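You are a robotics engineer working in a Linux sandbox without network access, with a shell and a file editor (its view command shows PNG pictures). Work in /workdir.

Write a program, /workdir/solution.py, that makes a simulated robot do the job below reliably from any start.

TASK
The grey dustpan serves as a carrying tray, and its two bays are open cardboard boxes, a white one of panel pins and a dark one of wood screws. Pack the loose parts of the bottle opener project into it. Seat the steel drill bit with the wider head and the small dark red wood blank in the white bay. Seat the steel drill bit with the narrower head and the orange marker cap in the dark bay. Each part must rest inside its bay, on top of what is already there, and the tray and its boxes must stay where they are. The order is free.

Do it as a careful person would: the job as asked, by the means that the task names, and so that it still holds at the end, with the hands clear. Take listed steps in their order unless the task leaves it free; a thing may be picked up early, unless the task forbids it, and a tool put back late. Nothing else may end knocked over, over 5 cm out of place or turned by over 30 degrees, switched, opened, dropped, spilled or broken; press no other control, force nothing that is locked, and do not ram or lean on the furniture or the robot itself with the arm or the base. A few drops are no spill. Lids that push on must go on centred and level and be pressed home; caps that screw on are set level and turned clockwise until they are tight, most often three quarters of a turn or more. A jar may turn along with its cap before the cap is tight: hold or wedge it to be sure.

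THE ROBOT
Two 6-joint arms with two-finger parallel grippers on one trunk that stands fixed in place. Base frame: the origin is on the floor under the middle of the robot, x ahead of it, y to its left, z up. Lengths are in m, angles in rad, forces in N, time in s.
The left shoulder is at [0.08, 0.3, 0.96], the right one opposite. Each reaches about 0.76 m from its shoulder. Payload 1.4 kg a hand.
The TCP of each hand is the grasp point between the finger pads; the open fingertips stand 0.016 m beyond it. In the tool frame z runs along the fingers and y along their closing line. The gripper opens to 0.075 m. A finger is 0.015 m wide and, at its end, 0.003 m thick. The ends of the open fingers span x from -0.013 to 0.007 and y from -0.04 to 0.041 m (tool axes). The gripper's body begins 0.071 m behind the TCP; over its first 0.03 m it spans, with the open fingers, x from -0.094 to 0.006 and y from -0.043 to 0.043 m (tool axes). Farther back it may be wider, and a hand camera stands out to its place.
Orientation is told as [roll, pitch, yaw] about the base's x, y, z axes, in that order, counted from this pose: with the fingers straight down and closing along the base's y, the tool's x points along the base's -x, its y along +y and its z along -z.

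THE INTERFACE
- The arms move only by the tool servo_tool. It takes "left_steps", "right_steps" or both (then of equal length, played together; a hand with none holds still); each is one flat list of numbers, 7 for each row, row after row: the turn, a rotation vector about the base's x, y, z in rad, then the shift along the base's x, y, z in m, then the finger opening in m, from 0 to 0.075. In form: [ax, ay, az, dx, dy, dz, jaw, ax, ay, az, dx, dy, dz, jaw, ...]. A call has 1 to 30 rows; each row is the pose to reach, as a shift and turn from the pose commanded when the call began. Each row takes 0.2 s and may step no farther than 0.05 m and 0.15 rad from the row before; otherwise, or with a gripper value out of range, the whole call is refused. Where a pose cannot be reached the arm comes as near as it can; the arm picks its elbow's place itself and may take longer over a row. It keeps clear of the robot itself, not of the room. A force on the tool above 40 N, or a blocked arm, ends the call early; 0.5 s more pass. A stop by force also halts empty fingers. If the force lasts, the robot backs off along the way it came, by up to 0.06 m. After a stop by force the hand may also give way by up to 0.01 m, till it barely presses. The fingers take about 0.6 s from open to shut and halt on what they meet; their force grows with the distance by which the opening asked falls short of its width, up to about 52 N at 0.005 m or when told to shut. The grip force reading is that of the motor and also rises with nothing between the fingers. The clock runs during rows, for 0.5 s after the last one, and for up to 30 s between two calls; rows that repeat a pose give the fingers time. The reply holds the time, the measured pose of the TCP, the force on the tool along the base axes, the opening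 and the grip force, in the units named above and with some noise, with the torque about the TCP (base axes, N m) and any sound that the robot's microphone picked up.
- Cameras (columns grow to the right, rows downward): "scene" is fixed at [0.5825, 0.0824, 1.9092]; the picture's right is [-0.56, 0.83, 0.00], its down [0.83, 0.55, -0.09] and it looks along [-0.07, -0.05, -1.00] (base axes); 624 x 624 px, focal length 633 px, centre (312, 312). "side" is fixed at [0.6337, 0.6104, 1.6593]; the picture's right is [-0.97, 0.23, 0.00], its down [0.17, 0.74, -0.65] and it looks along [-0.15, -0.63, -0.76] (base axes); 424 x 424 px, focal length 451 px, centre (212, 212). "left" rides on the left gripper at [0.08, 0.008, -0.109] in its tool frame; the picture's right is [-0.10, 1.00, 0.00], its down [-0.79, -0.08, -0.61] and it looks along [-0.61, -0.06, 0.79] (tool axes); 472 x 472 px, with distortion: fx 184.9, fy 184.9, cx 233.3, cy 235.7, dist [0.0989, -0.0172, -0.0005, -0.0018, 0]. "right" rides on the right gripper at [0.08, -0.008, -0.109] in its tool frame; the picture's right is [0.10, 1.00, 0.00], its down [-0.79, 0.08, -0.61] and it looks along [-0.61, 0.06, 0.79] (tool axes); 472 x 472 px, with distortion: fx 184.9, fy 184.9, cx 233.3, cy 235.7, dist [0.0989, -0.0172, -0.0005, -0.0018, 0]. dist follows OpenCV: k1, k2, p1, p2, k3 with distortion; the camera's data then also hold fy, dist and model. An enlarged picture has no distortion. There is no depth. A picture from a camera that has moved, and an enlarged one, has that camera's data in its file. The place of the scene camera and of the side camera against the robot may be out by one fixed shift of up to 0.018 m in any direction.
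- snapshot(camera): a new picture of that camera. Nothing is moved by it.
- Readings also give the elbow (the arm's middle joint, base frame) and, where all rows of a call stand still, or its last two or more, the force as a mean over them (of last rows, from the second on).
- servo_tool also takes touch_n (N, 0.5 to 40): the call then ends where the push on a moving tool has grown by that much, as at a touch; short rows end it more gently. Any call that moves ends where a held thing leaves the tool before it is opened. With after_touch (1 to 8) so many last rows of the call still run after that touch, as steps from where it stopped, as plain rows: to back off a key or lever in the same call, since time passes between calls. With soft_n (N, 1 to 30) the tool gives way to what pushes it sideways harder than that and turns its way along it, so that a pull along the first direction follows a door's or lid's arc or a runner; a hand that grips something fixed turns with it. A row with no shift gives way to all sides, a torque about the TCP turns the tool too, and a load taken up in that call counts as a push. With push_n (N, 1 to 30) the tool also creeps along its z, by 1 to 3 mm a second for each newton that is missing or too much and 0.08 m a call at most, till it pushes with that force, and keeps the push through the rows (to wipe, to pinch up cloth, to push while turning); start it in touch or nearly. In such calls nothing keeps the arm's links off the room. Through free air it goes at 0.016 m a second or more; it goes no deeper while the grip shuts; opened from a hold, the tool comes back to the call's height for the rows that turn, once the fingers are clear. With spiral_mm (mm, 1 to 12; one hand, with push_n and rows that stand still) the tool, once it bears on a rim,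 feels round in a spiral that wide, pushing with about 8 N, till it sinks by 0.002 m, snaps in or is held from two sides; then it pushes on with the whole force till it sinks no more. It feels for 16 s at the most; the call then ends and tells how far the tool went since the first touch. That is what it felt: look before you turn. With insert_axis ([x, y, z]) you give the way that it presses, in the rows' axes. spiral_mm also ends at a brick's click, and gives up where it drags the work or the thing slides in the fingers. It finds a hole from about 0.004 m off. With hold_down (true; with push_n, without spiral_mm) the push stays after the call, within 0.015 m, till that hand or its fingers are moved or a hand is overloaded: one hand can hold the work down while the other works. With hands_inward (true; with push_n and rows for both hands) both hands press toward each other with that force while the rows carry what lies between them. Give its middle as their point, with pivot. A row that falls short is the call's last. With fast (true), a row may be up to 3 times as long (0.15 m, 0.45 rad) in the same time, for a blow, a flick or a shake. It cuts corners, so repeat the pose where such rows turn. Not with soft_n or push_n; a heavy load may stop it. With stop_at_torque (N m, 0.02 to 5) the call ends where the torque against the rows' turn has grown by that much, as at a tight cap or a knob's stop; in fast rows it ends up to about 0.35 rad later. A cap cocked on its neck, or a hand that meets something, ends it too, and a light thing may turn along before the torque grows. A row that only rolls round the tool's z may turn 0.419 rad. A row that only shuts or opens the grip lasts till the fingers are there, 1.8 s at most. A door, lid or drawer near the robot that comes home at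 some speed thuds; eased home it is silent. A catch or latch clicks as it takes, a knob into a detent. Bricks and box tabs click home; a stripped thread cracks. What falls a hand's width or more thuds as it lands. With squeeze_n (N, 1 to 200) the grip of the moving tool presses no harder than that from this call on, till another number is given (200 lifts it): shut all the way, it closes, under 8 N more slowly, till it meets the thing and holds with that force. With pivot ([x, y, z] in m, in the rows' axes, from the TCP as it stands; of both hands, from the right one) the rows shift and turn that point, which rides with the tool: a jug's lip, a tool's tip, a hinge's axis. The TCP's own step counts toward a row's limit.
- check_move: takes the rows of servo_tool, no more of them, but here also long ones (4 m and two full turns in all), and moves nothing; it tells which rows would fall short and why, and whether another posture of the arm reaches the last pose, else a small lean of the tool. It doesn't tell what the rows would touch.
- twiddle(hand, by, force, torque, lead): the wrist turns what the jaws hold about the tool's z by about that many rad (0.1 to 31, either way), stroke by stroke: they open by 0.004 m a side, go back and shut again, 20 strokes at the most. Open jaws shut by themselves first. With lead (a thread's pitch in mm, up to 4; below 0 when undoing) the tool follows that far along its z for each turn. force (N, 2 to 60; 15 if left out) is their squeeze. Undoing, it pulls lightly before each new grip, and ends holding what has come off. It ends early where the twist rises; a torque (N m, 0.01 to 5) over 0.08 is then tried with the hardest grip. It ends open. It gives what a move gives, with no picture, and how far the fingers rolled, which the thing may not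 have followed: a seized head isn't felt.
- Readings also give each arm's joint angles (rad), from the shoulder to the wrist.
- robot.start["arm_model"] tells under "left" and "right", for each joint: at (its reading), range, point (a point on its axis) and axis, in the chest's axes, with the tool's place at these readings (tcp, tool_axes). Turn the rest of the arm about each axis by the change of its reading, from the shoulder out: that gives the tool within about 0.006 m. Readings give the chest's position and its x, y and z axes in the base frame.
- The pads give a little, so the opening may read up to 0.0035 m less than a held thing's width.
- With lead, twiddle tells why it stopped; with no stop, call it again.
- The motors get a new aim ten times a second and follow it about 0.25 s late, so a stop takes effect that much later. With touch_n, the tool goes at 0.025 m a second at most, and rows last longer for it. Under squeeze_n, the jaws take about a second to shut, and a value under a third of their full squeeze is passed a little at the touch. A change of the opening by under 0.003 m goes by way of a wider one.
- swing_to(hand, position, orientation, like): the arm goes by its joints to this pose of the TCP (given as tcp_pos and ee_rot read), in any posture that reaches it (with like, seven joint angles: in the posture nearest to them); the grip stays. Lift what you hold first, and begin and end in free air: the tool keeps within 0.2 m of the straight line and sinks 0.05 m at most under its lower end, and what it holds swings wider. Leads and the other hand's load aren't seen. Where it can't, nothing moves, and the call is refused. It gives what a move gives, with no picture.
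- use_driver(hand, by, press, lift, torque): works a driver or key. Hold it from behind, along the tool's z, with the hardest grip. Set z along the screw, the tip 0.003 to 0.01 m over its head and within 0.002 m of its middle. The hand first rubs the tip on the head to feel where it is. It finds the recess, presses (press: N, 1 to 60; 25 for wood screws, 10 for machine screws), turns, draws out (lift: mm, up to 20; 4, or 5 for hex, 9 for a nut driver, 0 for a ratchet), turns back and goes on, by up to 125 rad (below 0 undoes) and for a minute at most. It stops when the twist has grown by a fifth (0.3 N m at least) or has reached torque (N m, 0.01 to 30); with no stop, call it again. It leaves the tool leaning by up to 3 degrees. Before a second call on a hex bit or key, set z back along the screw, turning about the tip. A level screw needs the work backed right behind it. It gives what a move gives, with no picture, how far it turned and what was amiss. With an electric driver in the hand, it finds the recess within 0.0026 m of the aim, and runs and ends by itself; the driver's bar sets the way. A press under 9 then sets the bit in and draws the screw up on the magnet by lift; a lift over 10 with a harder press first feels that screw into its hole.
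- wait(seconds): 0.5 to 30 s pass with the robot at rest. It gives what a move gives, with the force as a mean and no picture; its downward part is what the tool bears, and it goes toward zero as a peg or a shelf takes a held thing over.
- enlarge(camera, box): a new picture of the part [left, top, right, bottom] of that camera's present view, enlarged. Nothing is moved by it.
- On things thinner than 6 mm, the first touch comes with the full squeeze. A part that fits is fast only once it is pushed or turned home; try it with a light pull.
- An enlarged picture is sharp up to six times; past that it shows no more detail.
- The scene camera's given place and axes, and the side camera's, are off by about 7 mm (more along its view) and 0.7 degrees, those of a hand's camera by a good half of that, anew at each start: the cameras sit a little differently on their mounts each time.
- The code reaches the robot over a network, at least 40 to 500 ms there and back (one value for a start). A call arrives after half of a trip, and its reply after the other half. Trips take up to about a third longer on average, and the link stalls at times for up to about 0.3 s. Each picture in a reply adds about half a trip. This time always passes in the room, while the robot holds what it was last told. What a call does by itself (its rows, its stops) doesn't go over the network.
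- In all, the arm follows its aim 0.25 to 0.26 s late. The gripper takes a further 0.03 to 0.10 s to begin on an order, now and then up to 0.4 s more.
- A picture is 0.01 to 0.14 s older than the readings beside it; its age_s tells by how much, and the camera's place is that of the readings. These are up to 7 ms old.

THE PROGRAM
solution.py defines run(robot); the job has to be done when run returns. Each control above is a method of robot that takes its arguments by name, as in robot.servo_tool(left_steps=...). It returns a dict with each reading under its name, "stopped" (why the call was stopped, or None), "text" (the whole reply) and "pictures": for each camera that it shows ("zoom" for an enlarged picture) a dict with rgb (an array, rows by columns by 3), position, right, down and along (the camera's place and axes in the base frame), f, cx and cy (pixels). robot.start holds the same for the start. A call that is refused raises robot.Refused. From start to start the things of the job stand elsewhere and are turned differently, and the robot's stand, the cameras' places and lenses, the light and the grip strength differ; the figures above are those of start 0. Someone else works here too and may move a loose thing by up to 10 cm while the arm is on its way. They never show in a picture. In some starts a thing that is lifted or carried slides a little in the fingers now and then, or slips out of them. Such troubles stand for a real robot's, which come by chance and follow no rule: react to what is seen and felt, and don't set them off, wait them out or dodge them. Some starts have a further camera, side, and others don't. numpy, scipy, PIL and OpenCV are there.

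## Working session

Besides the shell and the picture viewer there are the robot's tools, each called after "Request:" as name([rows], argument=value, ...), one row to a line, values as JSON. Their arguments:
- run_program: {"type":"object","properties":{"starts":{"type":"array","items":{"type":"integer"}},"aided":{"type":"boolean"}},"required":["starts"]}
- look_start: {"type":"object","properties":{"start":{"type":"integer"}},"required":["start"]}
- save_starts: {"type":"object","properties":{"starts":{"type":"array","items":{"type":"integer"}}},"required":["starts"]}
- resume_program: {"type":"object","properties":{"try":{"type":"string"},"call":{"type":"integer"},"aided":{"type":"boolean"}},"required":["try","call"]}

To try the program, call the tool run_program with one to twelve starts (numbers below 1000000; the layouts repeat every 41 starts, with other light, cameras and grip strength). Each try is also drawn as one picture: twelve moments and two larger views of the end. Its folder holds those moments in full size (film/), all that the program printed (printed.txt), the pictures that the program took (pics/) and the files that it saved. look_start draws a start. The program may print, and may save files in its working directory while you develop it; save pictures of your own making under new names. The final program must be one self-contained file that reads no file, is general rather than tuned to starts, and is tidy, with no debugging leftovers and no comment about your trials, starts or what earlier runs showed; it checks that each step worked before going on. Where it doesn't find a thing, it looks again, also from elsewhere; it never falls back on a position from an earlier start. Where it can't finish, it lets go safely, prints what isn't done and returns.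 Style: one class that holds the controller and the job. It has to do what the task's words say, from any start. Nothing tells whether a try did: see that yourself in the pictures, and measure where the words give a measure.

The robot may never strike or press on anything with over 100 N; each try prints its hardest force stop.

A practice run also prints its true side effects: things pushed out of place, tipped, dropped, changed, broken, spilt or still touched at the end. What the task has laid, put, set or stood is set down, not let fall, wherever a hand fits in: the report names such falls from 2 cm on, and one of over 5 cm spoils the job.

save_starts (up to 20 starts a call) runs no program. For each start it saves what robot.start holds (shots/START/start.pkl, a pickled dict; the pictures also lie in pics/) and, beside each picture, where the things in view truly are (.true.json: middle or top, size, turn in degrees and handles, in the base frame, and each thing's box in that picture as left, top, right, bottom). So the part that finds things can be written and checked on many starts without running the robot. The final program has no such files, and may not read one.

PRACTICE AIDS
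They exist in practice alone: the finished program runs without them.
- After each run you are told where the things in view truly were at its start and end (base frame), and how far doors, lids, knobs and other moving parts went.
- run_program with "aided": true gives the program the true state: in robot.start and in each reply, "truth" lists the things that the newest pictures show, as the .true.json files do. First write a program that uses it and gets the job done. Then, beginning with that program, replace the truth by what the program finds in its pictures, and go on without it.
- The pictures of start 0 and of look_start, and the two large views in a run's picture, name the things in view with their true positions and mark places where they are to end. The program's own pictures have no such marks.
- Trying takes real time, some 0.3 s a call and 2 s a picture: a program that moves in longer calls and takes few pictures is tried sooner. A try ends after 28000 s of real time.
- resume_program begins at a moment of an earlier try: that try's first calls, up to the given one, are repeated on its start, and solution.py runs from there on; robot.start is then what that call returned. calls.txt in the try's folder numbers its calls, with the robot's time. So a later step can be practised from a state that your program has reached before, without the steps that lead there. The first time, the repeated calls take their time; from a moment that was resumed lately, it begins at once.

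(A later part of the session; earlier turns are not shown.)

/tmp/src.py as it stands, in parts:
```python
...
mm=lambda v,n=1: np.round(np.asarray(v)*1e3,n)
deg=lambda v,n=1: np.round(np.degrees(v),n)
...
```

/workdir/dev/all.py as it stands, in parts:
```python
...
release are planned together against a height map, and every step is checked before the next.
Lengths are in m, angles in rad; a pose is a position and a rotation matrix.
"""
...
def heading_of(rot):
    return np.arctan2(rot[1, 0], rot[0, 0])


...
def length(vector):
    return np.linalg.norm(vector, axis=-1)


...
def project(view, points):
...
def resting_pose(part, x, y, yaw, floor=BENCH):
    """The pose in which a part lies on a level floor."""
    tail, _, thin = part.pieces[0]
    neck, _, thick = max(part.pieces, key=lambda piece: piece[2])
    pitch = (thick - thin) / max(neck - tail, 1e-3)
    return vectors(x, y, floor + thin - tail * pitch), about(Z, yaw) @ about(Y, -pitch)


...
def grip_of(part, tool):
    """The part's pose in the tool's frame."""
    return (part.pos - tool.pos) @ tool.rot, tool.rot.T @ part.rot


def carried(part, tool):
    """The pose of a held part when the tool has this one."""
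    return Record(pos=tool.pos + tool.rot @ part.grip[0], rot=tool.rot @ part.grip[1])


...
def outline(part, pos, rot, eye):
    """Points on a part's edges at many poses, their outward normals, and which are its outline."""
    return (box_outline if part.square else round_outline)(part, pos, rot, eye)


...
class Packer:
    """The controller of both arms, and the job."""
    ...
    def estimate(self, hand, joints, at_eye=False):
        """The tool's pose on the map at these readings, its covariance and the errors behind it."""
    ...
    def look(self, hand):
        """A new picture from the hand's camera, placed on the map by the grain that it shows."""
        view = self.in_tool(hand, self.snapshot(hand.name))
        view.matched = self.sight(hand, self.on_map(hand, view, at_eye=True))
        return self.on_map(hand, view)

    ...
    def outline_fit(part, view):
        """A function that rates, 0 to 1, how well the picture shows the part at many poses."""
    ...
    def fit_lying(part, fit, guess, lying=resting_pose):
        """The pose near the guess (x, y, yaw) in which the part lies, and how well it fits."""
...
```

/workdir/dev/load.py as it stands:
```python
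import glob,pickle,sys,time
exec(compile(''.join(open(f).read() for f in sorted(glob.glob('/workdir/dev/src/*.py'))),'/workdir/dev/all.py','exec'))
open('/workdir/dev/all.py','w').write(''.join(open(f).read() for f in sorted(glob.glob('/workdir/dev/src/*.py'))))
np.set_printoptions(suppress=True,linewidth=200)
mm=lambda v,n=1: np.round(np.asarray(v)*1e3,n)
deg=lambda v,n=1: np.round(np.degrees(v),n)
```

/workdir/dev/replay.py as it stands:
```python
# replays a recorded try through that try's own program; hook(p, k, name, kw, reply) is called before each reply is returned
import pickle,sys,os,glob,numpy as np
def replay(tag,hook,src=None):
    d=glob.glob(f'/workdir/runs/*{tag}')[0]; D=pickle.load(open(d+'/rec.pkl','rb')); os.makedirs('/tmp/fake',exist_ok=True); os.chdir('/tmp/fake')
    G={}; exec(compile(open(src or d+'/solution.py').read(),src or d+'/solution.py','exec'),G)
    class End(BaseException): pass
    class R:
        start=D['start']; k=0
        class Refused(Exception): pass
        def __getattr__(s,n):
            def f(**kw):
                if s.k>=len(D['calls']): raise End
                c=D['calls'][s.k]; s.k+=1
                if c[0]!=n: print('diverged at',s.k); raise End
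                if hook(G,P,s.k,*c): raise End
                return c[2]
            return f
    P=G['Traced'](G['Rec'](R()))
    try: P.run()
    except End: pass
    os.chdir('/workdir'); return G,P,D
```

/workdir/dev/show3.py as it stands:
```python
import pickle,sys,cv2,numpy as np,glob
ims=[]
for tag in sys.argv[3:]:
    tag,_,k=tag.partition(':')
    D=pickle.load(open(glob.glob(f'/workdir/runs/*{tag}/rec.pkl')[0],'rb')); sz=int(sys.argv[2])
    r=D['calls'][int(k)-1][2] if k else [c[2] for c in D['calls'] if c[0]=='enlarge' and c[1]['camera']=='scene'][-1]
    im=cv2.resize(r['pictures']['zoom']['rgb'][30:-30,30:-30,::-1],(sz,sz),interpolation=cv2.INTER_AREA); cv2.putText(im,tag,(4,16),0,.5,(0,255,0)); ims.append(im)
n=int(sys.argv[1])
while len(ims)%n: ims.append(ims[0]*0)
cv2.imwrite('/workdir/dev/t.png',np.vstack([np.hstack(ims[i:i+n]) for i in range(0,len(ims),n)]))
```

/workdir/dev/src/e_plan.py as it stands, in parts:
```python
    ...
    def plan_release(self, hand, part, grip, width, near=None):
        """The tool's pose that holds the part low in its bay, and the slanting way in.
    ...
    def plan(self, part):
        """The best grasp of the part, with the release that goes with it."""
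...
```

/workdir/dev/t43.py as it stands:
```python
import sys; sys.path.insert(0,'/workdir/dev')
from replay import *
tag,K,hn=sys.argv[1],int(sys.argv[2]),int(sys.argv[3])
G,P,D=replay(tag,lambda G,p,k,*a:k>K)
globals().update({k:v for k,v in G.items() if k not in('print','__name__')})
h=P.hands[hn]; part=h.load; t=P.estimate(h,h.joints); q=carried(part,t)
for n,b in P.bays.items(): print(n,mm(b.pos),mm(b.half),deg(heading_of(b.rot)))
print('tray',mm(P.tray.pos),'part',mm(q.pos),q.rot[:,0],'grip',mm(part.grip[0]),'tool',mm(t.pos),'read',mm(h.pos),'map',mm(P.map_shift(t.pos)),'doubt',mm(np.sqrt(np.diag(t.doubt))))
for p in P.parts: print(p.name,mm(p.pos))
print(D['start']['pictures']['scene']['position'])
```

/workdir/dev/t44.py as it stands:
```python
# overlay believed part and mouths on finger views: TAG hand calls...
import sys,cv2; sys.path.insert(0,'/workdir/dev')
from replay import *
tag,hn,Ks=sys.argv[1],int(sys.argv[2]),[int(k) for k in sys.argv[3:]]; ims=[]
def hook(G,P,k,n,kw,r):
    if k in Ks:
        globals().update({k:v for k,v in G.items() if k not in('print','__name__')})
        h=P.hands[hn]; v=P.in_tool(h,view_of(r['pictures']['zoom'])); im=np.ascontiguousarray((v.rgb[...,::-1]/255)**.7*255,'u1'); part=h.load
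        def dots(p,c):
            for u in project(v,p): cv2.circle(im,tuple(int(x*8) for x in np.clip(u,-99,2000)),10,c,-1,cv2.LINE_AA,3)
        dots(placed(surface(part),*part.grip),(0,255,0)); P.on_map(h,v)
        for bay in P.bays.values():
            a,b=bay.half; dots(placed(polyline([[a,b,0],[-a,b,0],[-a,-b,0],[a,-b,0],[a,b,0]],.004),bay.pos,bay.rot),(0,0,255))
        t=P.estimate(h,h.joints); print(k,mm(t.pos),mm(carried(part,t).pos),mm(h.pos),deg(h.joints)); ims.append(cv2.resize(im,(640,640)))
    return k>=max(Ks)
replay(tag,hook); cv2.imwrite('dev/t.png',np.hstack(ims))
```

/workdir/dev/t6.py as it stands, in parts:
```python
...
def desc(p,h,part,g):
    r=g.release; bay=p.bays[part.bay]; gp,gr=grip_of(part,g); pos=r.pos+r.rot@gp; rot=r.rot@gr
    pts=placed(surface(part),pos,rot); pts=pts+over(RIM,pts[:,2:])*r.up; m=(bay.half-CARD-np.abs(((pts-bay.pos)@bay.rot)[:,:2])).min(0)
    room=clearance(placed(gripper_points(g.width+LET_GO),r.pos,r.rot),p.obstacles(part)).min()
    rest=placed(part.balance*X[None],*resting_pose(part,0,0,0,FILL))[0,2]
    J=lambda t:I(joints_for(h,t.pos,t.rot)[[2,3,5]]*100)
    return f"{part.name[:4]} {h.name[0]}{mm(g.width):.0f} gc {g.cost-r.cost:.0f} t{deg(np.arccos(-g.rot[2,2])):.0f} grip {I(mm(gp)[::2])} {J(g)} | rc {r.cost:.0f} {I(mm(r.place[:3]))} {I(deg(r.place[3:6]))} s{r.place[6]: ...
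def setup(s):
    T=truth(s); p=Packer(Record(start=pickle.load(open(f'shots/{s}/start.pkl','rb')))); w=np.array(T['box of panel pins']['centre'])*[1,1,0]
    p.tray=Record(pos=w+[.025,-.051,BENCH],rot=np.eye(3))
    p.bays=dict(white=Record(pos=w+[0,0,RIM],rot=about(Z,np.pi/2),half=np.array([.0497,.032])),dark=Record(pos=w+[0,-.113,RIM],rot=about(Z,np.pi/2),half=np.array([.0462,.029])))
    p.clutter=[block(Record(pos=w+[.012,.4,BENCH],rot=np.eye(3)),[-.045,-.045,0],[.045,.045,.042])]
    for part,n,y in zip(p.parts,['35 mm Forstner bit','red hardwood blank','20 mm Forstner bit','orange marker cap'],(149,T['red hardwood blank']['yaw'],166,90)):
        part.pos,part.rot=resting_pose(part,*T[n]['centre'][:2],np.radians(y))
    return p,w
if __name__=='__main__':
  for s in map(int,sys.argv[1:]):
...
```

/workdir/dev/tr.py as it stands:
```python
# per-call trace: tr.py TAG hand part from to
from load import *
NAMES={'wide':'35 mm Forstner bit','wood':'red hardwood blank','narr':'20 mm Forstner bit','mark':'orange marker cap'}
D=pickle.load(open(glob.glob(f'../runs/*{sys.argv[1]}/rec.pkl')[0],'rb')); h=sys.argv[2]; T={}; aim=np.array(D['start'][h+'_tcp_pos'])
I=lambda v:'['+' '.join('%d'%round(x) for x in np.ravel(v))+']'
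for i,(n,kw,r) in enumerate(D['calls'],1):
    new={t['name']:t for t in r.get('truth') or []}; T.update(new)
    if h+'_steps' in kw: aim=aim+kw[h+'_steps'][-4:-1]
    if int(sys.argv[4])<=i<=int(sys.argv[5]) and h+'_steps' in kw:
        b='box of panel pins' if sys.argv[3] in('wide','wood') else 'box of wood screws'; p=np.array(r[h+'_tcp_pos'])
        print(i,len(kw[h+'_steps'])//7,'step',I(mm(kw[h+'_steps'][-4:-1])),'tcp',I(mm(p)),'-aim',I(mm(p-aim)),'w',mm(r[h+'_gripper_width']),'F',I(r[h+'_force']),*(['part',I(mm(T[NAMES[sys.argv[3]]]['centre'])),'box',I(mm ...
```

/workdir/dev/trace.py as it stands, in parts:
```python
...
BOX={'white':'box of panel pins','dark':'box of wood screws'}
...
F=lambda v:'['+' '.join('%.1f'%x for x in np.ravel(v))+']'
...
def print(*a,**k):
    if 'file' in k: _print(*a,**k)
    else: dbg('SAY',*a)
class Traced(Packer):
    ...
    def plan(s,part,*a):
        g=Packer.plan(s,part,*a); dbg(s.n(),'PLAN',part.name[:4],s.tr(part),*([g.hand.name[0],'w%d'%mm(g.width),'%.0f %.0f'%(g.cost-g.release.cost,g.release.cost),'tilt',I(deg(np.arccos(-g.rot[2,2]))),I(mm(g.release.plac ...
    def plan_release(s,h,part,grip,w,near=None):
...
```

```bash
cd /workdir && for s in 94 130; do sed -n '/PLAN wide/,/LETGO/p' runs/021_start$s/dbg.txt | sed 's/  */ /g' | tr '\n' ' '; echo; done; python dev/t44.py 021_start94 0 59 69 82 && python dev/t43.py 021_start94 74 0
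```

```text
#42 PLAN wide [-32 158 912]t99 l w10 3 15 tilt [28] [0 2 -4] [-8 -7 -29] #43 jaw 75.0 74.5 moved [-1.0 0.1 -0.7] #45 sight l 0.93 [0.1 -0.2 -0.2] [0.1 0.1 -0.0] #45 fit wide 0.62 [-36 158 913] [-1.3 -0.3 0.0] [0.7] #47 steer 1 [1.2] lead [0 1 7]  #48 sight l 0.92 [0.3 0.1 0.7] [0.1 -0.1 0.0] #48 fit wide 0.61 [-36 158 913] [-0.1 0.0 0.0] [0.0] #49 jaw 26.0 25.8 moved [0.2 -0.4 -2.7] #58 steer 9 [0.9] lead [2 -7 7]  #59 jaw 0.0 8.6 moved [0.3 0.9 -0.5] #62 held 0.86 0.0 [0] [-36 161 941]t97 #62 replan 15 [0 0 -4] [-6 -9 -31] #64 sight l 0.91 [-0.8 0.1 -2.7] [0.0 0.5 -0.1] #65 held 0.77 0.0 [0] [79 193 981]t97 #68 steer 2 [5.8] lead [-3 4 -3] [2 -3 987]t97 #69 sight l 0.92 [-0.1 3.0 0.1] [0.2 -0.0 -0.2] #70 held 0.73 0.0 [0] [2 -3 987]t97 #74 LEAD [5 -3 24] #75 BLOCKED 5 [16.5] lead [3 -3 8] [7 -9 968]t96 #79 steer 2 [2.1] lead [-4 2 -25] [0 -8 979]t97 #80 sight l 0.93 [-0.9 2.0 -0.1] [-0.1 0.2 -0.4] #81 held 0.70 0.2 [0] [0 -8 979]t97 #88 LEAD [6 -8 22] #89 BLOCKED 8 [15.7] lead [3 -3 7] [3 -12 967]t96 #90 jaw 15.4 15.5 moved [-3.5 2.5 -7.6] #91 LETGO [3 -12 967]t96 [7 -14 944]t60 #102 PLAN wide [7 -14 944]t60 r w10 11 17 tilt [34] [1 0 -5] [0 6 5] #103 jaw 26.0 26.5 moved [-0.5 0.1 -0.2] #105 sight r 0.81 [-0.0 -5.8 -1.4] [0.3 -0.2 0.3] #108 steer 2 [2.6] lead [-1 -4 2]  #109 sight r 0.81 [0.4 -1.3 2.1] [-0.0 -0.2 0.1] #110 jaw 26.0 26.5 moved [1.4 1.2 3.4] #119 steer 9 [2.1] lead [5 0 5]  #120 jaw 0.0 8.6 moved [0.4 0.3 0.9] #123 held 0.58 0.0 [0] [-4 -17 970]t60 #123 replan 17 [1 -1 -6] [-4 6 7] #125 sight r 0.85 [0.2 -0.7 -2.4] [-0.2 0.3 -0.2] #126 held 0.39 0.2 [0] [46 -195 990]t78 #133 steer 6 [4.8] lead [-2 -2 -6] [1 -3 1000]t79 #134 sight r 0.82 [1.1 1.7 -2.8] [-0.3 -0.1 -0.2] #135 held 0.39 0.5 [0] [1 -3 1000]t79 #144 steer 9 [0.8] lead [-2 -5 -7] [1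 -2 953]t76 #145 jaw 15.6 15.5 moved [1.2 0.6 1.6] #146 LETGO [1 -2 953]t76 [8 -7 919]t100 
#42 PLAN wide [-32 158 912]t99 l w10 6 20 tilt [39] [0 -2 5] [2 -5 -41] #43 jaw 75.0 75.0 moved [-1.2 -0.2 -0.2] #45 sight l 0.92 [0.6 1.7 -0.5] [0.1 0.1 -0.0] #45 fit wide 0.67 [-38 160 913] [-1.5 2.2 0.0] [-0.7] #49 steer 3 [0.7] lead [1 2 8]  #50 sight l 0.91 [0.4 -0.3 0.3] [0.0 0.0 0.0] #50 fit wide 0.68 [-39 160 913] [-0.8 0.5 0.0] [-0.1] #51 jaw 26.0 26.1 moved [0.5 -0.3 -3.9] #54 steer 3 [0.9] lead [0 0 7]  #55 jaw 0.0 8.3 moved [0.5 0.1 0.1] #58 held 0.86 0.0 [0] [-35 157 940]t97 #58 replan 19 [0 -7 5] [9 -4 -41] #60 sight l 0.91 [-0.7 2.2 -2.6] [0.2 0.1 0.2] #61 held 0.79 0.0 [0] [84 216 990]t93 #70 steer 8 [3.3] lead [-3 0 -9] [13 -7 981]t92 #71 sight l 0.89 [0.3 5.4 1.5] [-0.3 0.2 -0.9] #72 held 0.69 0.3 [0] [13 -6 981]t92 #81 LEAD [6 -2 20] #82 BLOCKED 10 [5.3] lead [2 -1 6] [12 -6 966]t93 #83 jaw 15.5 15.5 moved [0.0 0.4 -0.1] #84 LETGO [12 -6 966]t93 [17 -7 942]t63 Traceback (most recent call last):
  File "/workdir/dev/t44.py", line 16, in <module>
    replay(tag,hook); cv2.imwrite('dev/t.png',np.hstack(ims))
    ~~~~~~^^^^^^^^^^
  File "/workdir/dev/replay.py", line 19, in replay
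    try: P.run()
         ~~~~~^^
  File "/workdir/runs/021_start94/solution.py", line 1369, in run
    self.attempt(partial(self.pack, part), part.name)
    ~~~~~~~~~~~~^^^^^^^^^^^^^^^^^^^^^^^^^^^^^^^^^^^^^
  File "/workdir/runs/021_start94/solution.py", line 1380, in attempt
    step()
    ~~~~^^
  File "/workdir/runs/021_start94/solution.py", line 1476, in pack
    self.pick(part, grasp)
    ~~~~~~~~~^^^^^^^^^^^^^
  File "/workdir/runs/021_start94/solution.py", line 1513, in pick
    self.set_jaw(hand, 0.0)
    ~~~~~~~~~~~~^^^^^^^^^^^
  File "/workdir/runs/021_start94/solution.py", line 1649, in set_jaw
    p=h.pos; r=Packer.set_jaw(s,h,w); dbg(s.n(),'  jaw',mm(w),mm(h.width),'moved',F(mm(h.pos-p))); return r
               ~~~~~~~~~~~~~~^^^^^^^
  File "/workdir/runs/021_start94/solution.py", line 602, in set_jaw
    self.servo(hand, np.tile(hand.aim, (3, 1)))
    ~~~~~~~~~~^^^^^^^^^^^^^^^^^^^^^^^^^^^^^^^^^
  File "/workdir/runs/021_start94/solution.py", line 532, in servo
    reply = self.robot.servo_tool(**{f"{hand.name}_steps": rows.ravel().tolist()})
  File "/workdir/runs/021_start94/solution.py", line 1609, in f
    r=getattr(s._r,name)(**kw); s.calls.append((name,kw,{k:v for k,v in r.items() if k!='text'}))
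  File "/workdir/dev/replay.py", line 15, in f
    if hook(G,P,s.k,*c): raise End
       ~~~~^^^^^^^^^^^^
  File "/workdir/dev/t44.py", line 8, in hook
    h=P.hands[hn]; v=P.in_tool(h,view_of(r['pictures']['zoom'])); im=np.ascontiguousarray((v.rgb[...,::-1]/255)**.7*255,'u1'); part=h.load
                                         ~~~~~~~~~~~~~^^^^^^^^
KeyError: 'zoom'
```

```bash
cd /workdir && sed -i 's/np.arccos(-g.rot\[2,2\])/np.arccos(min(1,-g.rot[2,2]))/' dev/trace.py && cat > dev/t47.py <<'E'
# true minus believed position of the held bits, on the map: after lift, staging, hover, release
import sys,cv2,copy; sys.path.insert(0,'/workdir/dev')
from replay import *
for tag in sys.argv[1:]:
    st=dict(s='')
    def hook(G,P,k,n,kw,r):
        globals().update({k:v for k,v in G.items() if k not in('print','__name__','N')})
        T=P.robot.truth
        if 'A' not in st and all(p.pos is not None for p in P.parts):
            c=lambda v:v[0]+1j*v[1]; a=np.array([c(T[NAMES[p.name[:4]]]['centre']) for p in P.parts]); b=np.array([c(p.pos) for p in P.parts]); st['A']=A=np.linalg.lstsq(np.c_[a,a*0+1],b,rcond=None)[0]
            st['m']=m=lambda v:np.array([(A[0]*c(v)+A[1]).real,(A[0]*c(v)+A[1]).imag,v[2]])
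            print(tag[4:],'cam',I(mm(np.array(P.robot.start['pictures']['scene']['position'])-P.tray.pos)),'bays',*[F(mm(P.bays[n].pos-m(T[BOX[n]]['centre']))[:2])+F(mm(P.bays[n].half)) for n in BOX],'res',*[I(mm(m(T[NAMES[p.name[:4]]]['centre'])-p.pos)[:2]) for p in P.parts])
        h=[h for h in P.hands if h.load]
        if h and len(h[0].load.pieces)>1:
            h=h[0]; part=h.load; e=I(mm(st['m'](T[NAMES[part.name[:4]]]['centre'])-carried(part,P.estimate(h,h.joints)).pos))
            if not st['s']: st['s']='   '+part.name[:4]+' '+h.name[0]
            if n=='enlarge': st['s']+=e+' '
            if n=='snapshot': st['s']+=e+'>'
            st['last']=e
        elif st['s']: print(st['s'],'end',st['last'],flush=True); st['s']=''
    replay(tag,hook)
E
export OMP_NUM_THREADS=1; (python dev/t47.py 021_start{89,130,94} 017_start49 2>&1 > /tmp/a.txt & python dev/t47.py 021_start9{7,9} 017_start5{3,9} 2>&1 > /tmp/b.txt; wait); cat /tmp/a.txt /tmp/b.txt; cd dev; python tr.py 021_start94 left wide 66 90
```

```text
start89 cam [-163 424 938] bays [3.1 0.2][51.0 32.6] [1.7 -0.3][47.6 29.6] res [1 0] [-1 0] [0 0] [0 0]
   wide l[2 -1 -1] [2 0 -2] [0 0 -2]>[2 -2 -1] [3 -3 -3]>[3 -3 -3] [3 -3 -3]>[3 -3 -3]  end [3 -4 -1]
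   narr r[0 2 0] [0 2 -1] [-1 2 -4]>[0 1 -2] [-2 1 -2]>[-1 0 -1]  end [0 0 0]
start130 cam [-455 46 947] bays [4.6 -0.7][49.9 32.2] [3.1 -1.0][46.2 29.1] res [0 0] [-1 0] [0 -1] [0 1]
   wide l[2 -5 -1] [2 -3 0] [-1 -2 -2]>[0 -4 1] [1 -6 0]>[1 -6 0]  end [1 -6 1]
   narr r[1 1 1] [0 1 0] [-1 4 0]>[0 2 0] [-1 4 -2]>[0 1 -1]  end [0 0 0]
start94 cam [67 342 934] bays [1.7 -1.8][49.6 31.9] [0.5 -1.8][46.0 28.9] res [1 0] [0 0] [0 0] [0 0]
   wide l[2 0 -1] [1 -1 -1] [0 -2 -3]>[1 -2 0] [0 0 -1]>[0 -2 -1] [0 -2 -1]>[0 -2 -1]  end [0 -2 1]
   wide r[-4 1 2] [-3 0 2] [-3 0 2]>[-3 0 4] [-3 0 4]>[-3 0 5]  end [-2 -1 4]
   narr r[3 0 0] [3 0 -1] [1 4 -1]>[1 3 -1] [1 4 -2]>[0 3 -2]  end [0 4 -2]
start49 cam [75 -288 941] bays [2.8 1.0][49.9 32.1] [1.4 0.6][46.5 29.0] res [1 0] [-1 1] [0 -1] [0 1]
   wide l[-2 1 4] [-2 1 4] [-4 -4 2]>[-2 -1 4] [-8 0 1]>[-4 0 4] [-5 -2 6]>[-4 -2 7]  end [-4 -1 6]
   narr r[3 1 0] [2 1 -1] [0 3 -1]>[0 2 -1] [1 1 -1]>[0 2 -1]  end [1 1 -1]
start97 cam [-85 -131 977] bays [2.7 1.0][50.6 32.4] [1.5 0.8][47.0 29.4] res [0 0] [0 0] [0 0] [0 0]
   wide l[1 -2 -1] [1 -1 -1] [0 -2 -3]>[1 -2 -2] [1 -4 -4]>[0 -5 -3]  end [1 -4 -2]
   narr r[1 -1 0] [1 0 -1] [0 2 -3]>[0 1 -2] [-2 3 -3]>[-1 2 -2]  end [-1 1 -2]
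start99 cam [-265 244 998] bays [2.3 0.3][51.3 33.0] [1.3 -0.0][47.8 30.0] res [0 0] [0 0] [-1 0] [1 0]
   wide l[1 0 -1] [2 0 -2] [-2 -3 -4]>[1 -2 -3] [-2 0 -5]>[1 -2 -3]  end [0 -1 -3]
   narr r[2 1 0] [2 0 -2] [2 0 -4]>[0 -1 -4] [4 -2 -3]>[2 -2 -3]  end [2 -1 -2]
start53 cam [134 296 937] bays [2.8 -1.1][50.4 32.4] [1.7 -1.1][46.9 29.4] res [1 0] [-1 0] [0 -1] [0 0]
   wide l[1 0 -1] [0 0 -2] [-1 -2 -2]>[-1 0 -1] [-1 2 -3]>[-1 0 -1]  end [0 0 -1]
   narr r[1 0 0] [0 -1 -2] [-1 1 -2]>[0 0 -2] [0 -1 -3]>[0 -1 -1]  end [0 0 -1]
start59 cam [87 207 948] bays [1.6 -0.9][49.4 31.8] [0.3 -0.9][45.9 28.6] res [0 0] [0 0] [1 0] [-1 0]
   wide l[-1 2 4] [-2 1 3] [-4 4 1]>[-3 1 3] [1 2 3]>[-2 0 3]  end [-2 0 2]
   narr r[1 -1 0] [1 -1 -1] [0 5 -1]>[0 3 0] [-3 4 -1]>[0 2 0]  end [-1 2 -1]
66 9 step [-81 -199 2] tcp [616 -42 1001] -aim [-1 5 -10] w 8.6 F [-5 3 -3] part [620 -47 987] box [620 -50] 
67 2 step [1 -6 0] tcp [615 -48 1003] -aim [-3 5 -8] w 8.6 F [-6 5 -3] part [619 -52 989] box [620 -50] 
68 2 step [2 -1 -7] tcp [617 -49 1002] -aim [-3 4 -3] w 8.6 F [2 -1 2] part [622 -53 987] box [620 -50] 
71 3 step [0 0 -12] tcp [618 -50 989] -aim [-1 4 -4] w 8.6 F [0 0 1] part [623 -54 975] box [620 -50] 
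72 3 step [-1 1 -12] tcp [618 -51 982] -aim [0 3 2] w 8.4 F [-10 6 -2] part [623 -55 969] box [620 -50] 
73 3 step [-1 1 -12] tcp [618 -51 982] -aim [1 1 13] w 8.4 F [-4 3 1] part [623 -55 968] box [620 -50] 
74 3 step [-2 2 -12] tcp [620 -53 981] -aim [5 -2 24] w 8.4 F [-9 6 0] part [625 -57 968] box [620 -50] 
75 4 step [4 -1 17] tcp [623 -54 982] -aim [3 -2 8] w 8.4 F [6 -4 3] part [627 -59 968] box [620 -50] 
76 5 step [-1 0 20] tcp [621 -52 983] -aim [2 -1 -11] w 8.4 F [2 -1 -1] part [625 -58 968] box [620 -50] 
77 2 step [-3 -1 18] tcp [614 -50 986] -aim [-1 3 -26] w 8.4 F [1 0 -4] part [619 -54 970] box [620 -50] 
78 2 step [2 -4 8] tcp [614 -53 994] -aim [-3 3 -25] w 8.4 F [11 -6 1] part [619 -57 977] box [620 -50] 
79 1 step [2 0 0] tcp [616 -54 994] -aim [-4 3 -25] w 8.4 F [-1 1 -3] part [620 -58 979] box [620 -50] 
82 3 step [2 0 -12] tcp [617 -54 996] -aim [-4 3 -11] w 8.4 F [-2 2 -1] part [621 -59 981] box [620 -50] 
83 3 step [0 1 -12] tcp [618 -55 992] -aim [-4 2 -3] w 8.4 F [0 2 0] part [622 -60 977] box [620 -50] 
84 3 step [0 1 -12] tcp [617 -54 982] -aim [-4 1 0] w 8.4 F [2 -1 1] part [621 -59 968] box [620 -50] 
85 3 step [0 1 -12] tcp [620 -55 981] -aim [-1 -1 10] w 8.4 F [-6 3 0] part [624 -61 968] box [620 -50] 
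86 1 step [-2 3 0] tcp [620 -54 982] -aim [2 -2 11] w 8.4 F [1 -1 2] part [623 -61 968] box [620 -50] 
87 1 step [-2 2 0] tcp [620 -54 982] -aim [4 -5 11] w 8.4 F [3 -2 1] part [623 -61 967] box [620 -50] 
88 3 step [-2 2 -12] tcp [620 -53 981] -aim [6 -7 22] w 8.4 F [2 -1 3] part [623 -60 968] box [620 -50] 
89 4 step [4 -6 15] tcp [620 -55 982] -aim [3 -2 7] w 8.4 F [8 -5 4] part [623 -62 967] box [620 -50] 
90 3 step [0 0 0] tcp [617 -53 974] -aim [-1 0 0] w 15.5 F [0 0 0] part [629 -64 944] box [622 -50] 
```

```bash
cd /workdir && cat > dev/t48.py <<'E'
import sys,cv2; sys.path.insert(0,'/workdir/dev')
from replay import *
rows=[]
for tag in sys.argv[1:]:
    ims=[]; st={}
    def hook(G,P,k,n,kw,r):
        if not st:
            globals().update({k:v for k,v in G.items() if k not in('print','__name__')}); st['x']=1
            def of(part,view): st['v']=view; return Packer.outline_fit(part,view)
            def fl(part,*a):
                q=Packer.fit_lying(part,*a); v=st['v']
                if part.name[:4]=='wide' and q.pos[1]>P.tray.pos[1] and q.score>.5:
                    c=project(v,q.pos); s=400/(.11*v.focal[0]/length(q.pos-v.pos)); M=np.array([[s,0,220-s*c[0]],[0,s,220-s*c[1]]]); im=cv2.warpAffine(v.rgb[...,::-1].astype('u1'),M,(440,440),flags=cv2.INTER_CUBIC)
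                    for u in project(v,outline(part,q.pos[None],q.rot[None],v.pos)[0][0]): cv2.circle(im,tuple(int(x*8) for x in M@[*u,1]),9,(0,255,0),-1,cv2.LINE_AA,3)
                    ims.append(im)
                return q
            P.outline_fit=of; P.fit_lying=fl
        return len(ims)>=3
    replay(tag,hook); rows.append(np.hstack(ims[:3]))
cv2.imwrite('dev/t.png',np.vstack(rows))
E
python dev/t48.py 021_start130 021_start97
```

```text
(no output)
```

View /workdir/dev/t.png

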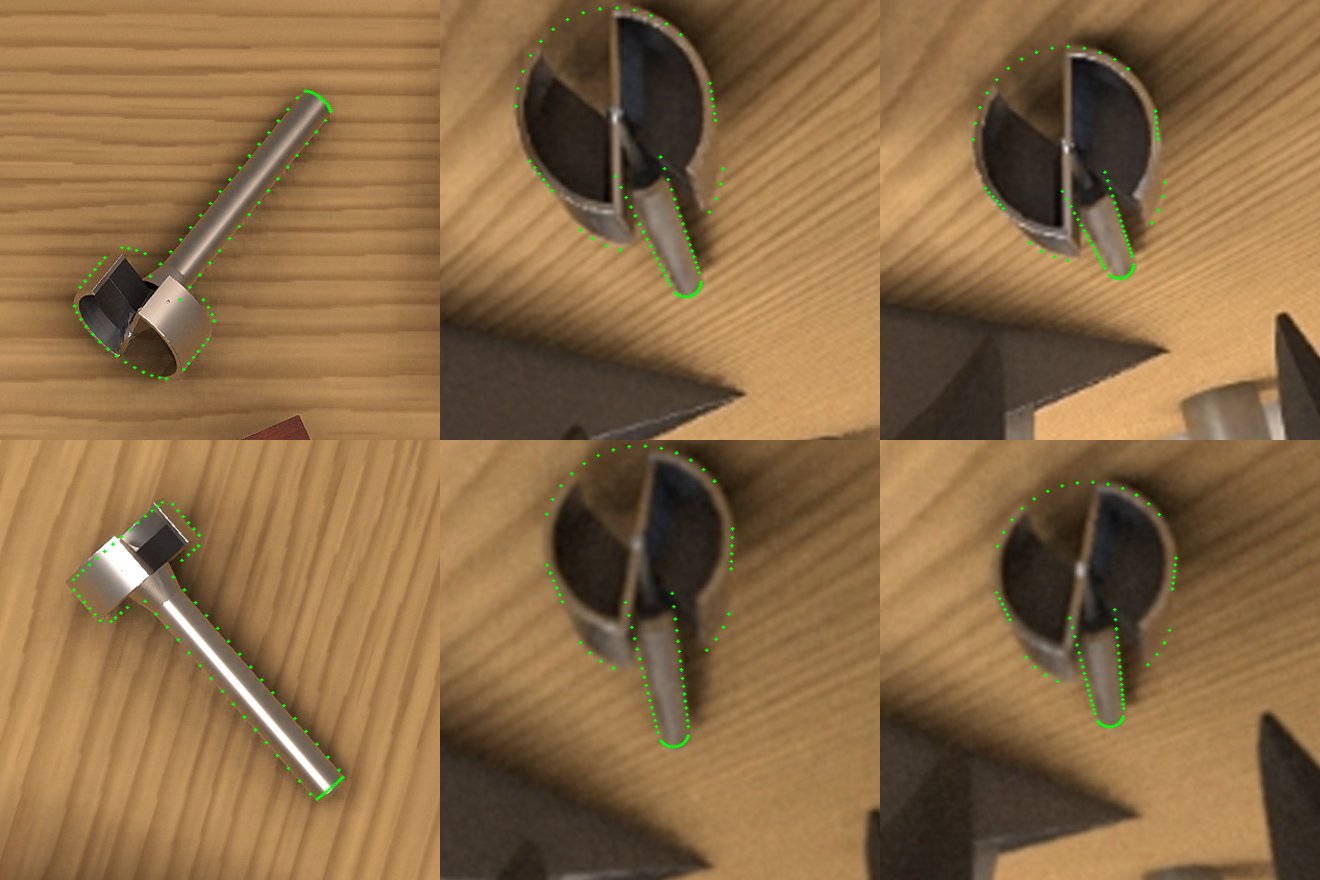

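```bash
cd /workdir && cat > dev/t49.py <<'E'
import sys; sys.path.insert(0,'dev')
from t6 import *
for s in map(int,sys.argv[1:]):
  for dx,d in ((0,-100),(0,-70),(0,-45),(0,45),(0,70),(0,100),(-.05,0),(-.05,-60),(-.05,60)):
    p,w=setup(s); part=p.parts[0]; p.parts[1].pos=None; part.pos,part.rot=resting_pose(part,part.pos[0]+dx,part.pos[1],heading_of(part.rot)+np.radians(d))
    t=time.time(); g=p.plan(part); c=g.cost-g.release.cost; g.release=p.plan_release(g.hand,part,grip_of(part,g),g.width,g.release); g.cost=c+g.release.cost
    gp,gr=grip_of(part,g); import re; print(w[:2],dx,d,re.sub(r'\[[^]]*\] (\||marg)',r'\1',desc(p,g.hand,part,g)[0][5:]),'sl',I(deg(np.arcsin(gr[2,0]))),'lean',I(deg(np.arcsin(g.rot[2,1]))),'%.1fs'%(time.time()-t))
E
export OMP_NUM_THREADS=1; (python dev/t49.py 7 4 > /tmp/a.txt & python dev/t49.py 1 0 > /tmp/b.txt; wait); cat /tmp/a.txt /tmp/b.txt
```

```text
[ 0.67 -0.05] 0 -100 l10 gc 2 t53 grip [9 2] | rc 13 [5 5 -3] [196 -25 38] s-0.33 marg [8 8] room 3 drop 37 sl [40] lean [-20] 1.3s
[ 0.67 -0.05] 0 -70 l10 gc 6 t39 grip [8 10] | rc 16 [6 2 -4] [185 -31 67] s-0.31 marg [9 12] room 2 drop 38 sl [16] lean [-30] 1.5s
[ 0.67 -0.05] 0 -45 l10 gc 3 t32 grip [-8 15] | rc 17 [0 8 3] [-9 -6 -21] s-0.02 marg [3 9] room 3 drop 37 sl [-24] lean [30] 0.9s
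[ 0.67 -0.05] 0 45 l10 gc 5 t35 grip [1 12] | rc 19 [-1 6 3] [-15 -14 -74] s0.26 marg [4 8] room 2 drop 39 sl [-40] lean [-20] 0.8s
[ 0.67 -0.05] 0 70 l10 gc 3 t32 grip [-8 15] | rc 17 [0 8 3] [-9 -6 -81] s-0.11 marg [3 10] room 4 drop 37 sl [-24] lean [-30] 0.9s
[ 0.67 -0.05] 0 100 l10 gc 4 t45 grip [11 7] | rc 12 [5 4 -4] [193 -28 2] s-0.31 marg [8 9] room 3 drop 38 sl [24] lean [30] 1.5s
[ 0.67 -0.05] -0.05 0 l10 gc 3 t28 grip [-2 10] | rc 20 [0 6 4] [-13 -11 -42] s0.06 marg [3 9] room 3 drop 39 sl [-36] lean [10] 0.9s
[ 0.67 -0.05] -0.05 -60 r10 gc 8 t48 grip [8 9] | rc 14 [0 -8 -6] [8 -6 -10] s-0.00 marg [3 9] room 4 drop 28 sl [28] lean [-30] 1.8s
[ 0.67 -0.05] -0.05 60 l10 gc 2 t24 grip [-8 13] | rc 18 [-1 6 3] [-16 -10 -72] s0.13 marg [3 8] room 3 drop 38 sl [-24] lean [-20] 1.0s
[0.62 0.  ] 0 -100 l10 gc 1 t43 grip [10 0] | rc 7 [6 4 -10] [194 -29 13] s-0.25 marg [8 8] room 4 drop 32 sl [32] lean [-10] 1.5s
[0.62 0.  ] 0 -70 l10 gc 2 t36 grip [8 7] | rc 6 [7 -10 -14] [169 -31 46] s-0.25 marg [8 8] room 5 drop 28 sl [20] lean [-20] 1.6s
[0.62 0.  ] 0 -45 l10 gc 4 t32 grip [1 9] | rc 9 [-4 -6 -5] [16 -23 -38] s0.28 marg [6 8] room 4 drop 34 sl [-40] lean [10] 0.9s
[0.62 0.  ] 0 45 l10 gc 3 t30 grip [-2 7] | rc 10 [-4 -6 -4] [16 -22 -48] s0.30 marg [6 9] room 4 drop 36 sl [-40] lean [0] 0.8s
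[0.62 0.  ] 0 70 l10 gc 1 t20 grip [-12 11] | rc 9 [5 -6 -7] [163 -25 15] s-0.26 marg [7 8] room 5 drop 33 sl [-16] lean [-20] 1.1s
[0.62 0.  ] 0 100 l10 gc 2 t42 grip [11 4] | rc 6 [6 5 -11] [197 -29 -16] s-0.25 marg [9 9] room 4 drop 30 sl [28] lean [20] 1.6s
[0.62 0.  ] -0.05 0 l10 gc 1 t14 grip [-11 10] | rc 9 [6 -6 -7] [162 -26 46] s-0.28 marg [8 7] room 5 drop 34 sl [-20] lean [10] 0.9s
[0.62 0.  ] -0.05 -60 l10 gc 2 t26 grip [2 9] | rc 7 [6 -8 -10] [168 -29 45] s-0.26 marg [8 9] room 4 drop 31 sl [12] lean [-15] 1.5s
[0.62 0.  ] -0.05 60 l10 gc 3 t30 grip [-2 7] | rc 10 [-4 -6 -4] [16 -22 -48] s0.30 marg [6 9] room 4 drop 36 sl [-40] lean [0] 1.2s
[ 0.62 -0.05] 0 -100 l10 gc 1 t43 grip [10 0] | rc 8 [6 6 -7] [197 -27 19] s-0.29 marg [8 8] room 4 drop 34 sl [32] lean [-10] 1.6s
[ 0.62 -0.05] 0 -70 l10 gc 2 t39 grip [8 8] | rc 8 [6 -9 -10] [170 -29 55] s-0.25 marg [8 9] room 4 drop 32 sl [20] lean [-25] 1.6s
[ 0.62 -0.05] 0 -45 l10 gc 2 t22 grip [-11 12] | rc 15 [0 2 -1] [-9 -6 -25] s0.00 marg [3 9] room 4 drop 33 sl [-20] lean [20] 1.0s
[ 0.62 -0.05] 0 45 l10 gc 2 t28 grip [-8 14] | rc 14 [0 0 -5] [-7 -6 -68] s0.04 marg [3 8] room 4 drop 29 sl [-24] lean [-25] 0.8s
[ 0.62 -0.05] 0 70 l10 gc 2 t22 grip [-11 12] | rc 15 [0 2 -3] [-9 -5 -63] s0.01 marg [3 8] room 4 drop 31 sl [-20] lean [-20] 1.2s
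[ 0.62 -0.05] 0 100 l10 gc 2 t42 grip [11 4] | rc 8 [6 4 -9] [194 -29 -8] s-0.28 marg [9 8] room 4 drop 32 sl [28] lean [20] 1.6s
[ 0.62 -0.05] -0.05 0 r10 gc 7 t36 grip [-2 14] | rc 8 [5 -6 -7] [164 -25 75] s-0.27 marg [7 9] room 4 drop 33 sl [-32] lean [30] 1.1s
[ 0.62 -0.05] -0.05 -60 l10 gc 4 t27 grip [2 10] | rc 8 [6 -8 -8] [166 -28 56] s-0.28 marg [8 8] room 4 drop 33 sl [8] lean [-20] 1.8s
[ 0.62 -0.05] -0.05 60 l10 gc 1 t14 grip [-11 10] | rc 15 [0 3 -1] [-10 -4 -53] s-0.01 marg [3 10] room 4 drop 32 sl [-20] lean [-10] 1.2s
[0.67 0.05] 0 -100 l10 gc 1 t43 grip [10 0] | rc 9 [5 5 -5] [196 -27 25] s-0.31 marg [8 8] room 4 drop 36 sl [32] lean [-10] 0.9s
[0.67 0.05] 0 -70 l10 gc 2 t39 grip [8 8] | rc 9 [5 3 -6] [193 -28 50] s-0.28 marg [8 9] room 3 drop 35 sl [20] lean [-25] 0.9s
[0.67 0.05] 0 -45 l10 gc 2 t26 grip [-11 13] | rc 10 [5 -6 -4] [163 -24 69] s-0.32 marg [7 8] room 4 drop 36 sl [-20] lean [25] 0.8s
[0.67 0.05] 0 45 l10 gc 4 t33 grip [1 10] | rc 11 [-4 -6 -3] [16 -22 -66] s0.31 marg [6 9] room 4 drop 36 sl [-40] lean [-15] 0.6s
[0.67 0.05] 0 70 l10 gc 3 t31 grip [-8 14] | rc 10 [5 -6 -4] [164 -23 13] s-0.33 marg [7 8] room 4 drop 36 sl [-20] lean [-30] 0.6s
[0.67 0.05] 0 100 l10 gc 4 t45 grip [11 7] | rc 8 [6 4 -8] [194 -28 -9] s-0.27 marg [8 8] room 3 drop 33 sl [24] lean [30] 1.1s
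[0.67 0.05] -0.05 0 l10 gc 2 t23 grip [-5 9] | rc 14 [0 -2 -4] [-3 -9 -38] s0.02 marg [3 9] room 4 drop 31 sl [-32] lean [5] 0.6s
[0.67 0.05] -0.05 -60 l10 gc 2 t36 grip [8 7] | rc 9 [5 1 -6] [189 -28 46] s-0.29 marg [8 8] room 4 drop 35 sl [20] lean [-20] 1.4s
[0.67 0.05] -0.05 60 l10 gc 2 t30 grip [-12 12] | rc 12 [4 -6 -2] [163 -21 12] s-0.36 marg [6 8] room 4 drop 37 sl [-12] lean [-30] 1.0s
```

```bash
cd /workdir/dev && cat collect6.py t38.py t39.py; python show3.py 3 560 021_start89 021_start130 021_start97
```

```text
# before/after tray close-ups for each bit that came to lie on the tray
import pickle,glob,sys,numpy as np
NAMES={'wide drill bit':('35 mm Forstner bit','box of panel pins'),'narrow drill bit':('20 mm Forstner bit','box of wood screws')}
for f in sorted(glob.glob(f'../runs/{sys.argv[1]}_*/rec.pkl')):
    D=pickle.load(open(f,'rb')); C=D['calls']; T={}; S=[]; out=[]
    for i,c in enumerate(C):
        T.update({t['name']:t for t in c[2].get('truth') or []})
        if c[0]=='enlarge' and C[i-1][0]=='snapshot' and C[i-1][1]['camera']=='scene' and (not S or c[1]['box']==S[0][3]): S.append((C[i-1][2]['pictures']['scene'],c[2]['pictures']['zoom'],dict(T),c[1]['box']))
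    for name,(n,b) in NAMES.items():
        last=None; before=S[0][1]
        for s in S:
            rel=np.array(s[2][n]['centre'])-np.array(s[2][b]['centre'])*[1,1,0]; on=np.all(np.abs(np.array(s[2][n]['centre'])-s[2]['dustpan']['centre']-[.06,0,0])[:2]<[.11,.125])
            if not on: before=s[1]; last=None
            elif last is None: out.append(dict(name=name,whole=S[0][0],before=before,after=s[1],rel=rel,tilt=s[2][n]['tilt'],tag=f[8:-8].replace('_start','/'))); last=rel
    pickle.dump(out,open(f'ontray_{f[8:-8]}.pkl','wb'))
from load import *
def cases(pat='*'):
    for f in sorted(glob.glob(f'ontray_{pat}.pkl')): yield from pickle.load(open(f,'rb'))
def changes2(view,before):
    now, then = (brightness(blur(each.rgb, 0.8)) for each in (view, before))
    now, then = (x-blur(x,2.5) for x in (now,then))
    least, matched = np.full(now.shape, np.inf,'f'), then
    for shift in np.ndindex(13, 13):
        shifted = np.roll(then, np.subtract(shift, 6), (0, 1))
        misfit = cv2.blur(np.minimum(np.abs(now - shifted), 0.1), (41, 41))
        matched=np.where(misfit<least,shifted,matched); least=np.minimum(least,misfit)
    return blur((now-matched)**2,2)/(blur(now**2+matched**2,2)+.03**2)
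if __name__=='__main__':
  ims=[]
  for c in cases():
    if c['rel'][2]>.93 or c['tag'] in('017/53','016/43'):
        v,b=view_of(c['after']),view_of(c['before']); P=Packer.__new__(Packer); P.tray=P.find_tray(view_of(c['whole'])); bay=P.find_bays(b)[PARTS[c['name']]['bay']]
        uv=project(v,placed(grid(np.arange(-150,150)*.00055,np.arange(-90,90)*.00055,0),bay.pos,bay.rot))
        ims.append(np.vstack([sample(x,uv) for x in (v.rgb[...,::-1]*1.4,changes(v,b)[...,None]*np.ones(3)*255,changes2(v,b)[...,None]*np.ones(3)*255)]))
  cv2.imwrite('t.png',np.hstack(ims))
from t38 import *
ims=[]; rest=[]
for c in cases(*sys.argv[1:2]):
    v,b=view_of(c['after']),view_of(c['before']); P=Packer.__new__(Packer); P.tray=P.find_tray(view_of(c['whole'])); P.bays={}; P.bays=b.bays=P.find_bays(b); P.bays={n:P.follow_box(q,v) for n,q in P.bays.items()}; SC=globals().get("SC",[])+[q.score for q in P.bays.values()]
    part=Record(name=c['name'],tray_before=b,**PARTS[c['name']]); bay=P.bays[part.bay]; P.dbg=None; t=time.time(); P.find_on_tray(part,v); t=time.time()-t; r=P.dbg
    if r is None: rest.append('-'); continue
    s=P.is_seated(part,r); out=c['rel'][2]>.93 or np.any(np.abs(c['rel'][:2])>[.035,.05])
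    if out or (not s and r.score>.3):
        print(c['tag'],c['name'][:4],'%.2f'%r.score,s,mm(r.pos-bay.pos*[1,1,0]-c['rel'],0),90+deg(np.arcsin(r.rot[2,0]),0),c['tilt'])
        im=v.rgb[...,::-1]*1.4; uv=np.round(project(v,placed(surface(part),r.pos,r.rot))).astype(int).clip(0,623); im[uv[:,1],uv[:,0]]=(0,255,0)
        uv=project(v,placed(grid(np.arange(-130,130)*.0006,np.arange(-80,80)*.0006,0),bay.pos,bay.rot))
        ims.append(np.vstack([sample(x,uv) for x in (im,r.shown[...,None]*np.ones(3)*255)]))
    else: rest.append('%s%.2f'%('s' if s else 'P',r.score))
print(' '.join(rest),'%.1fs'%t); cv2.imwrite('t.png',np.clip(np.hstack(ims[-11:]),0,255).astype('u1'))
print(np.sort(SC)[:8])
```

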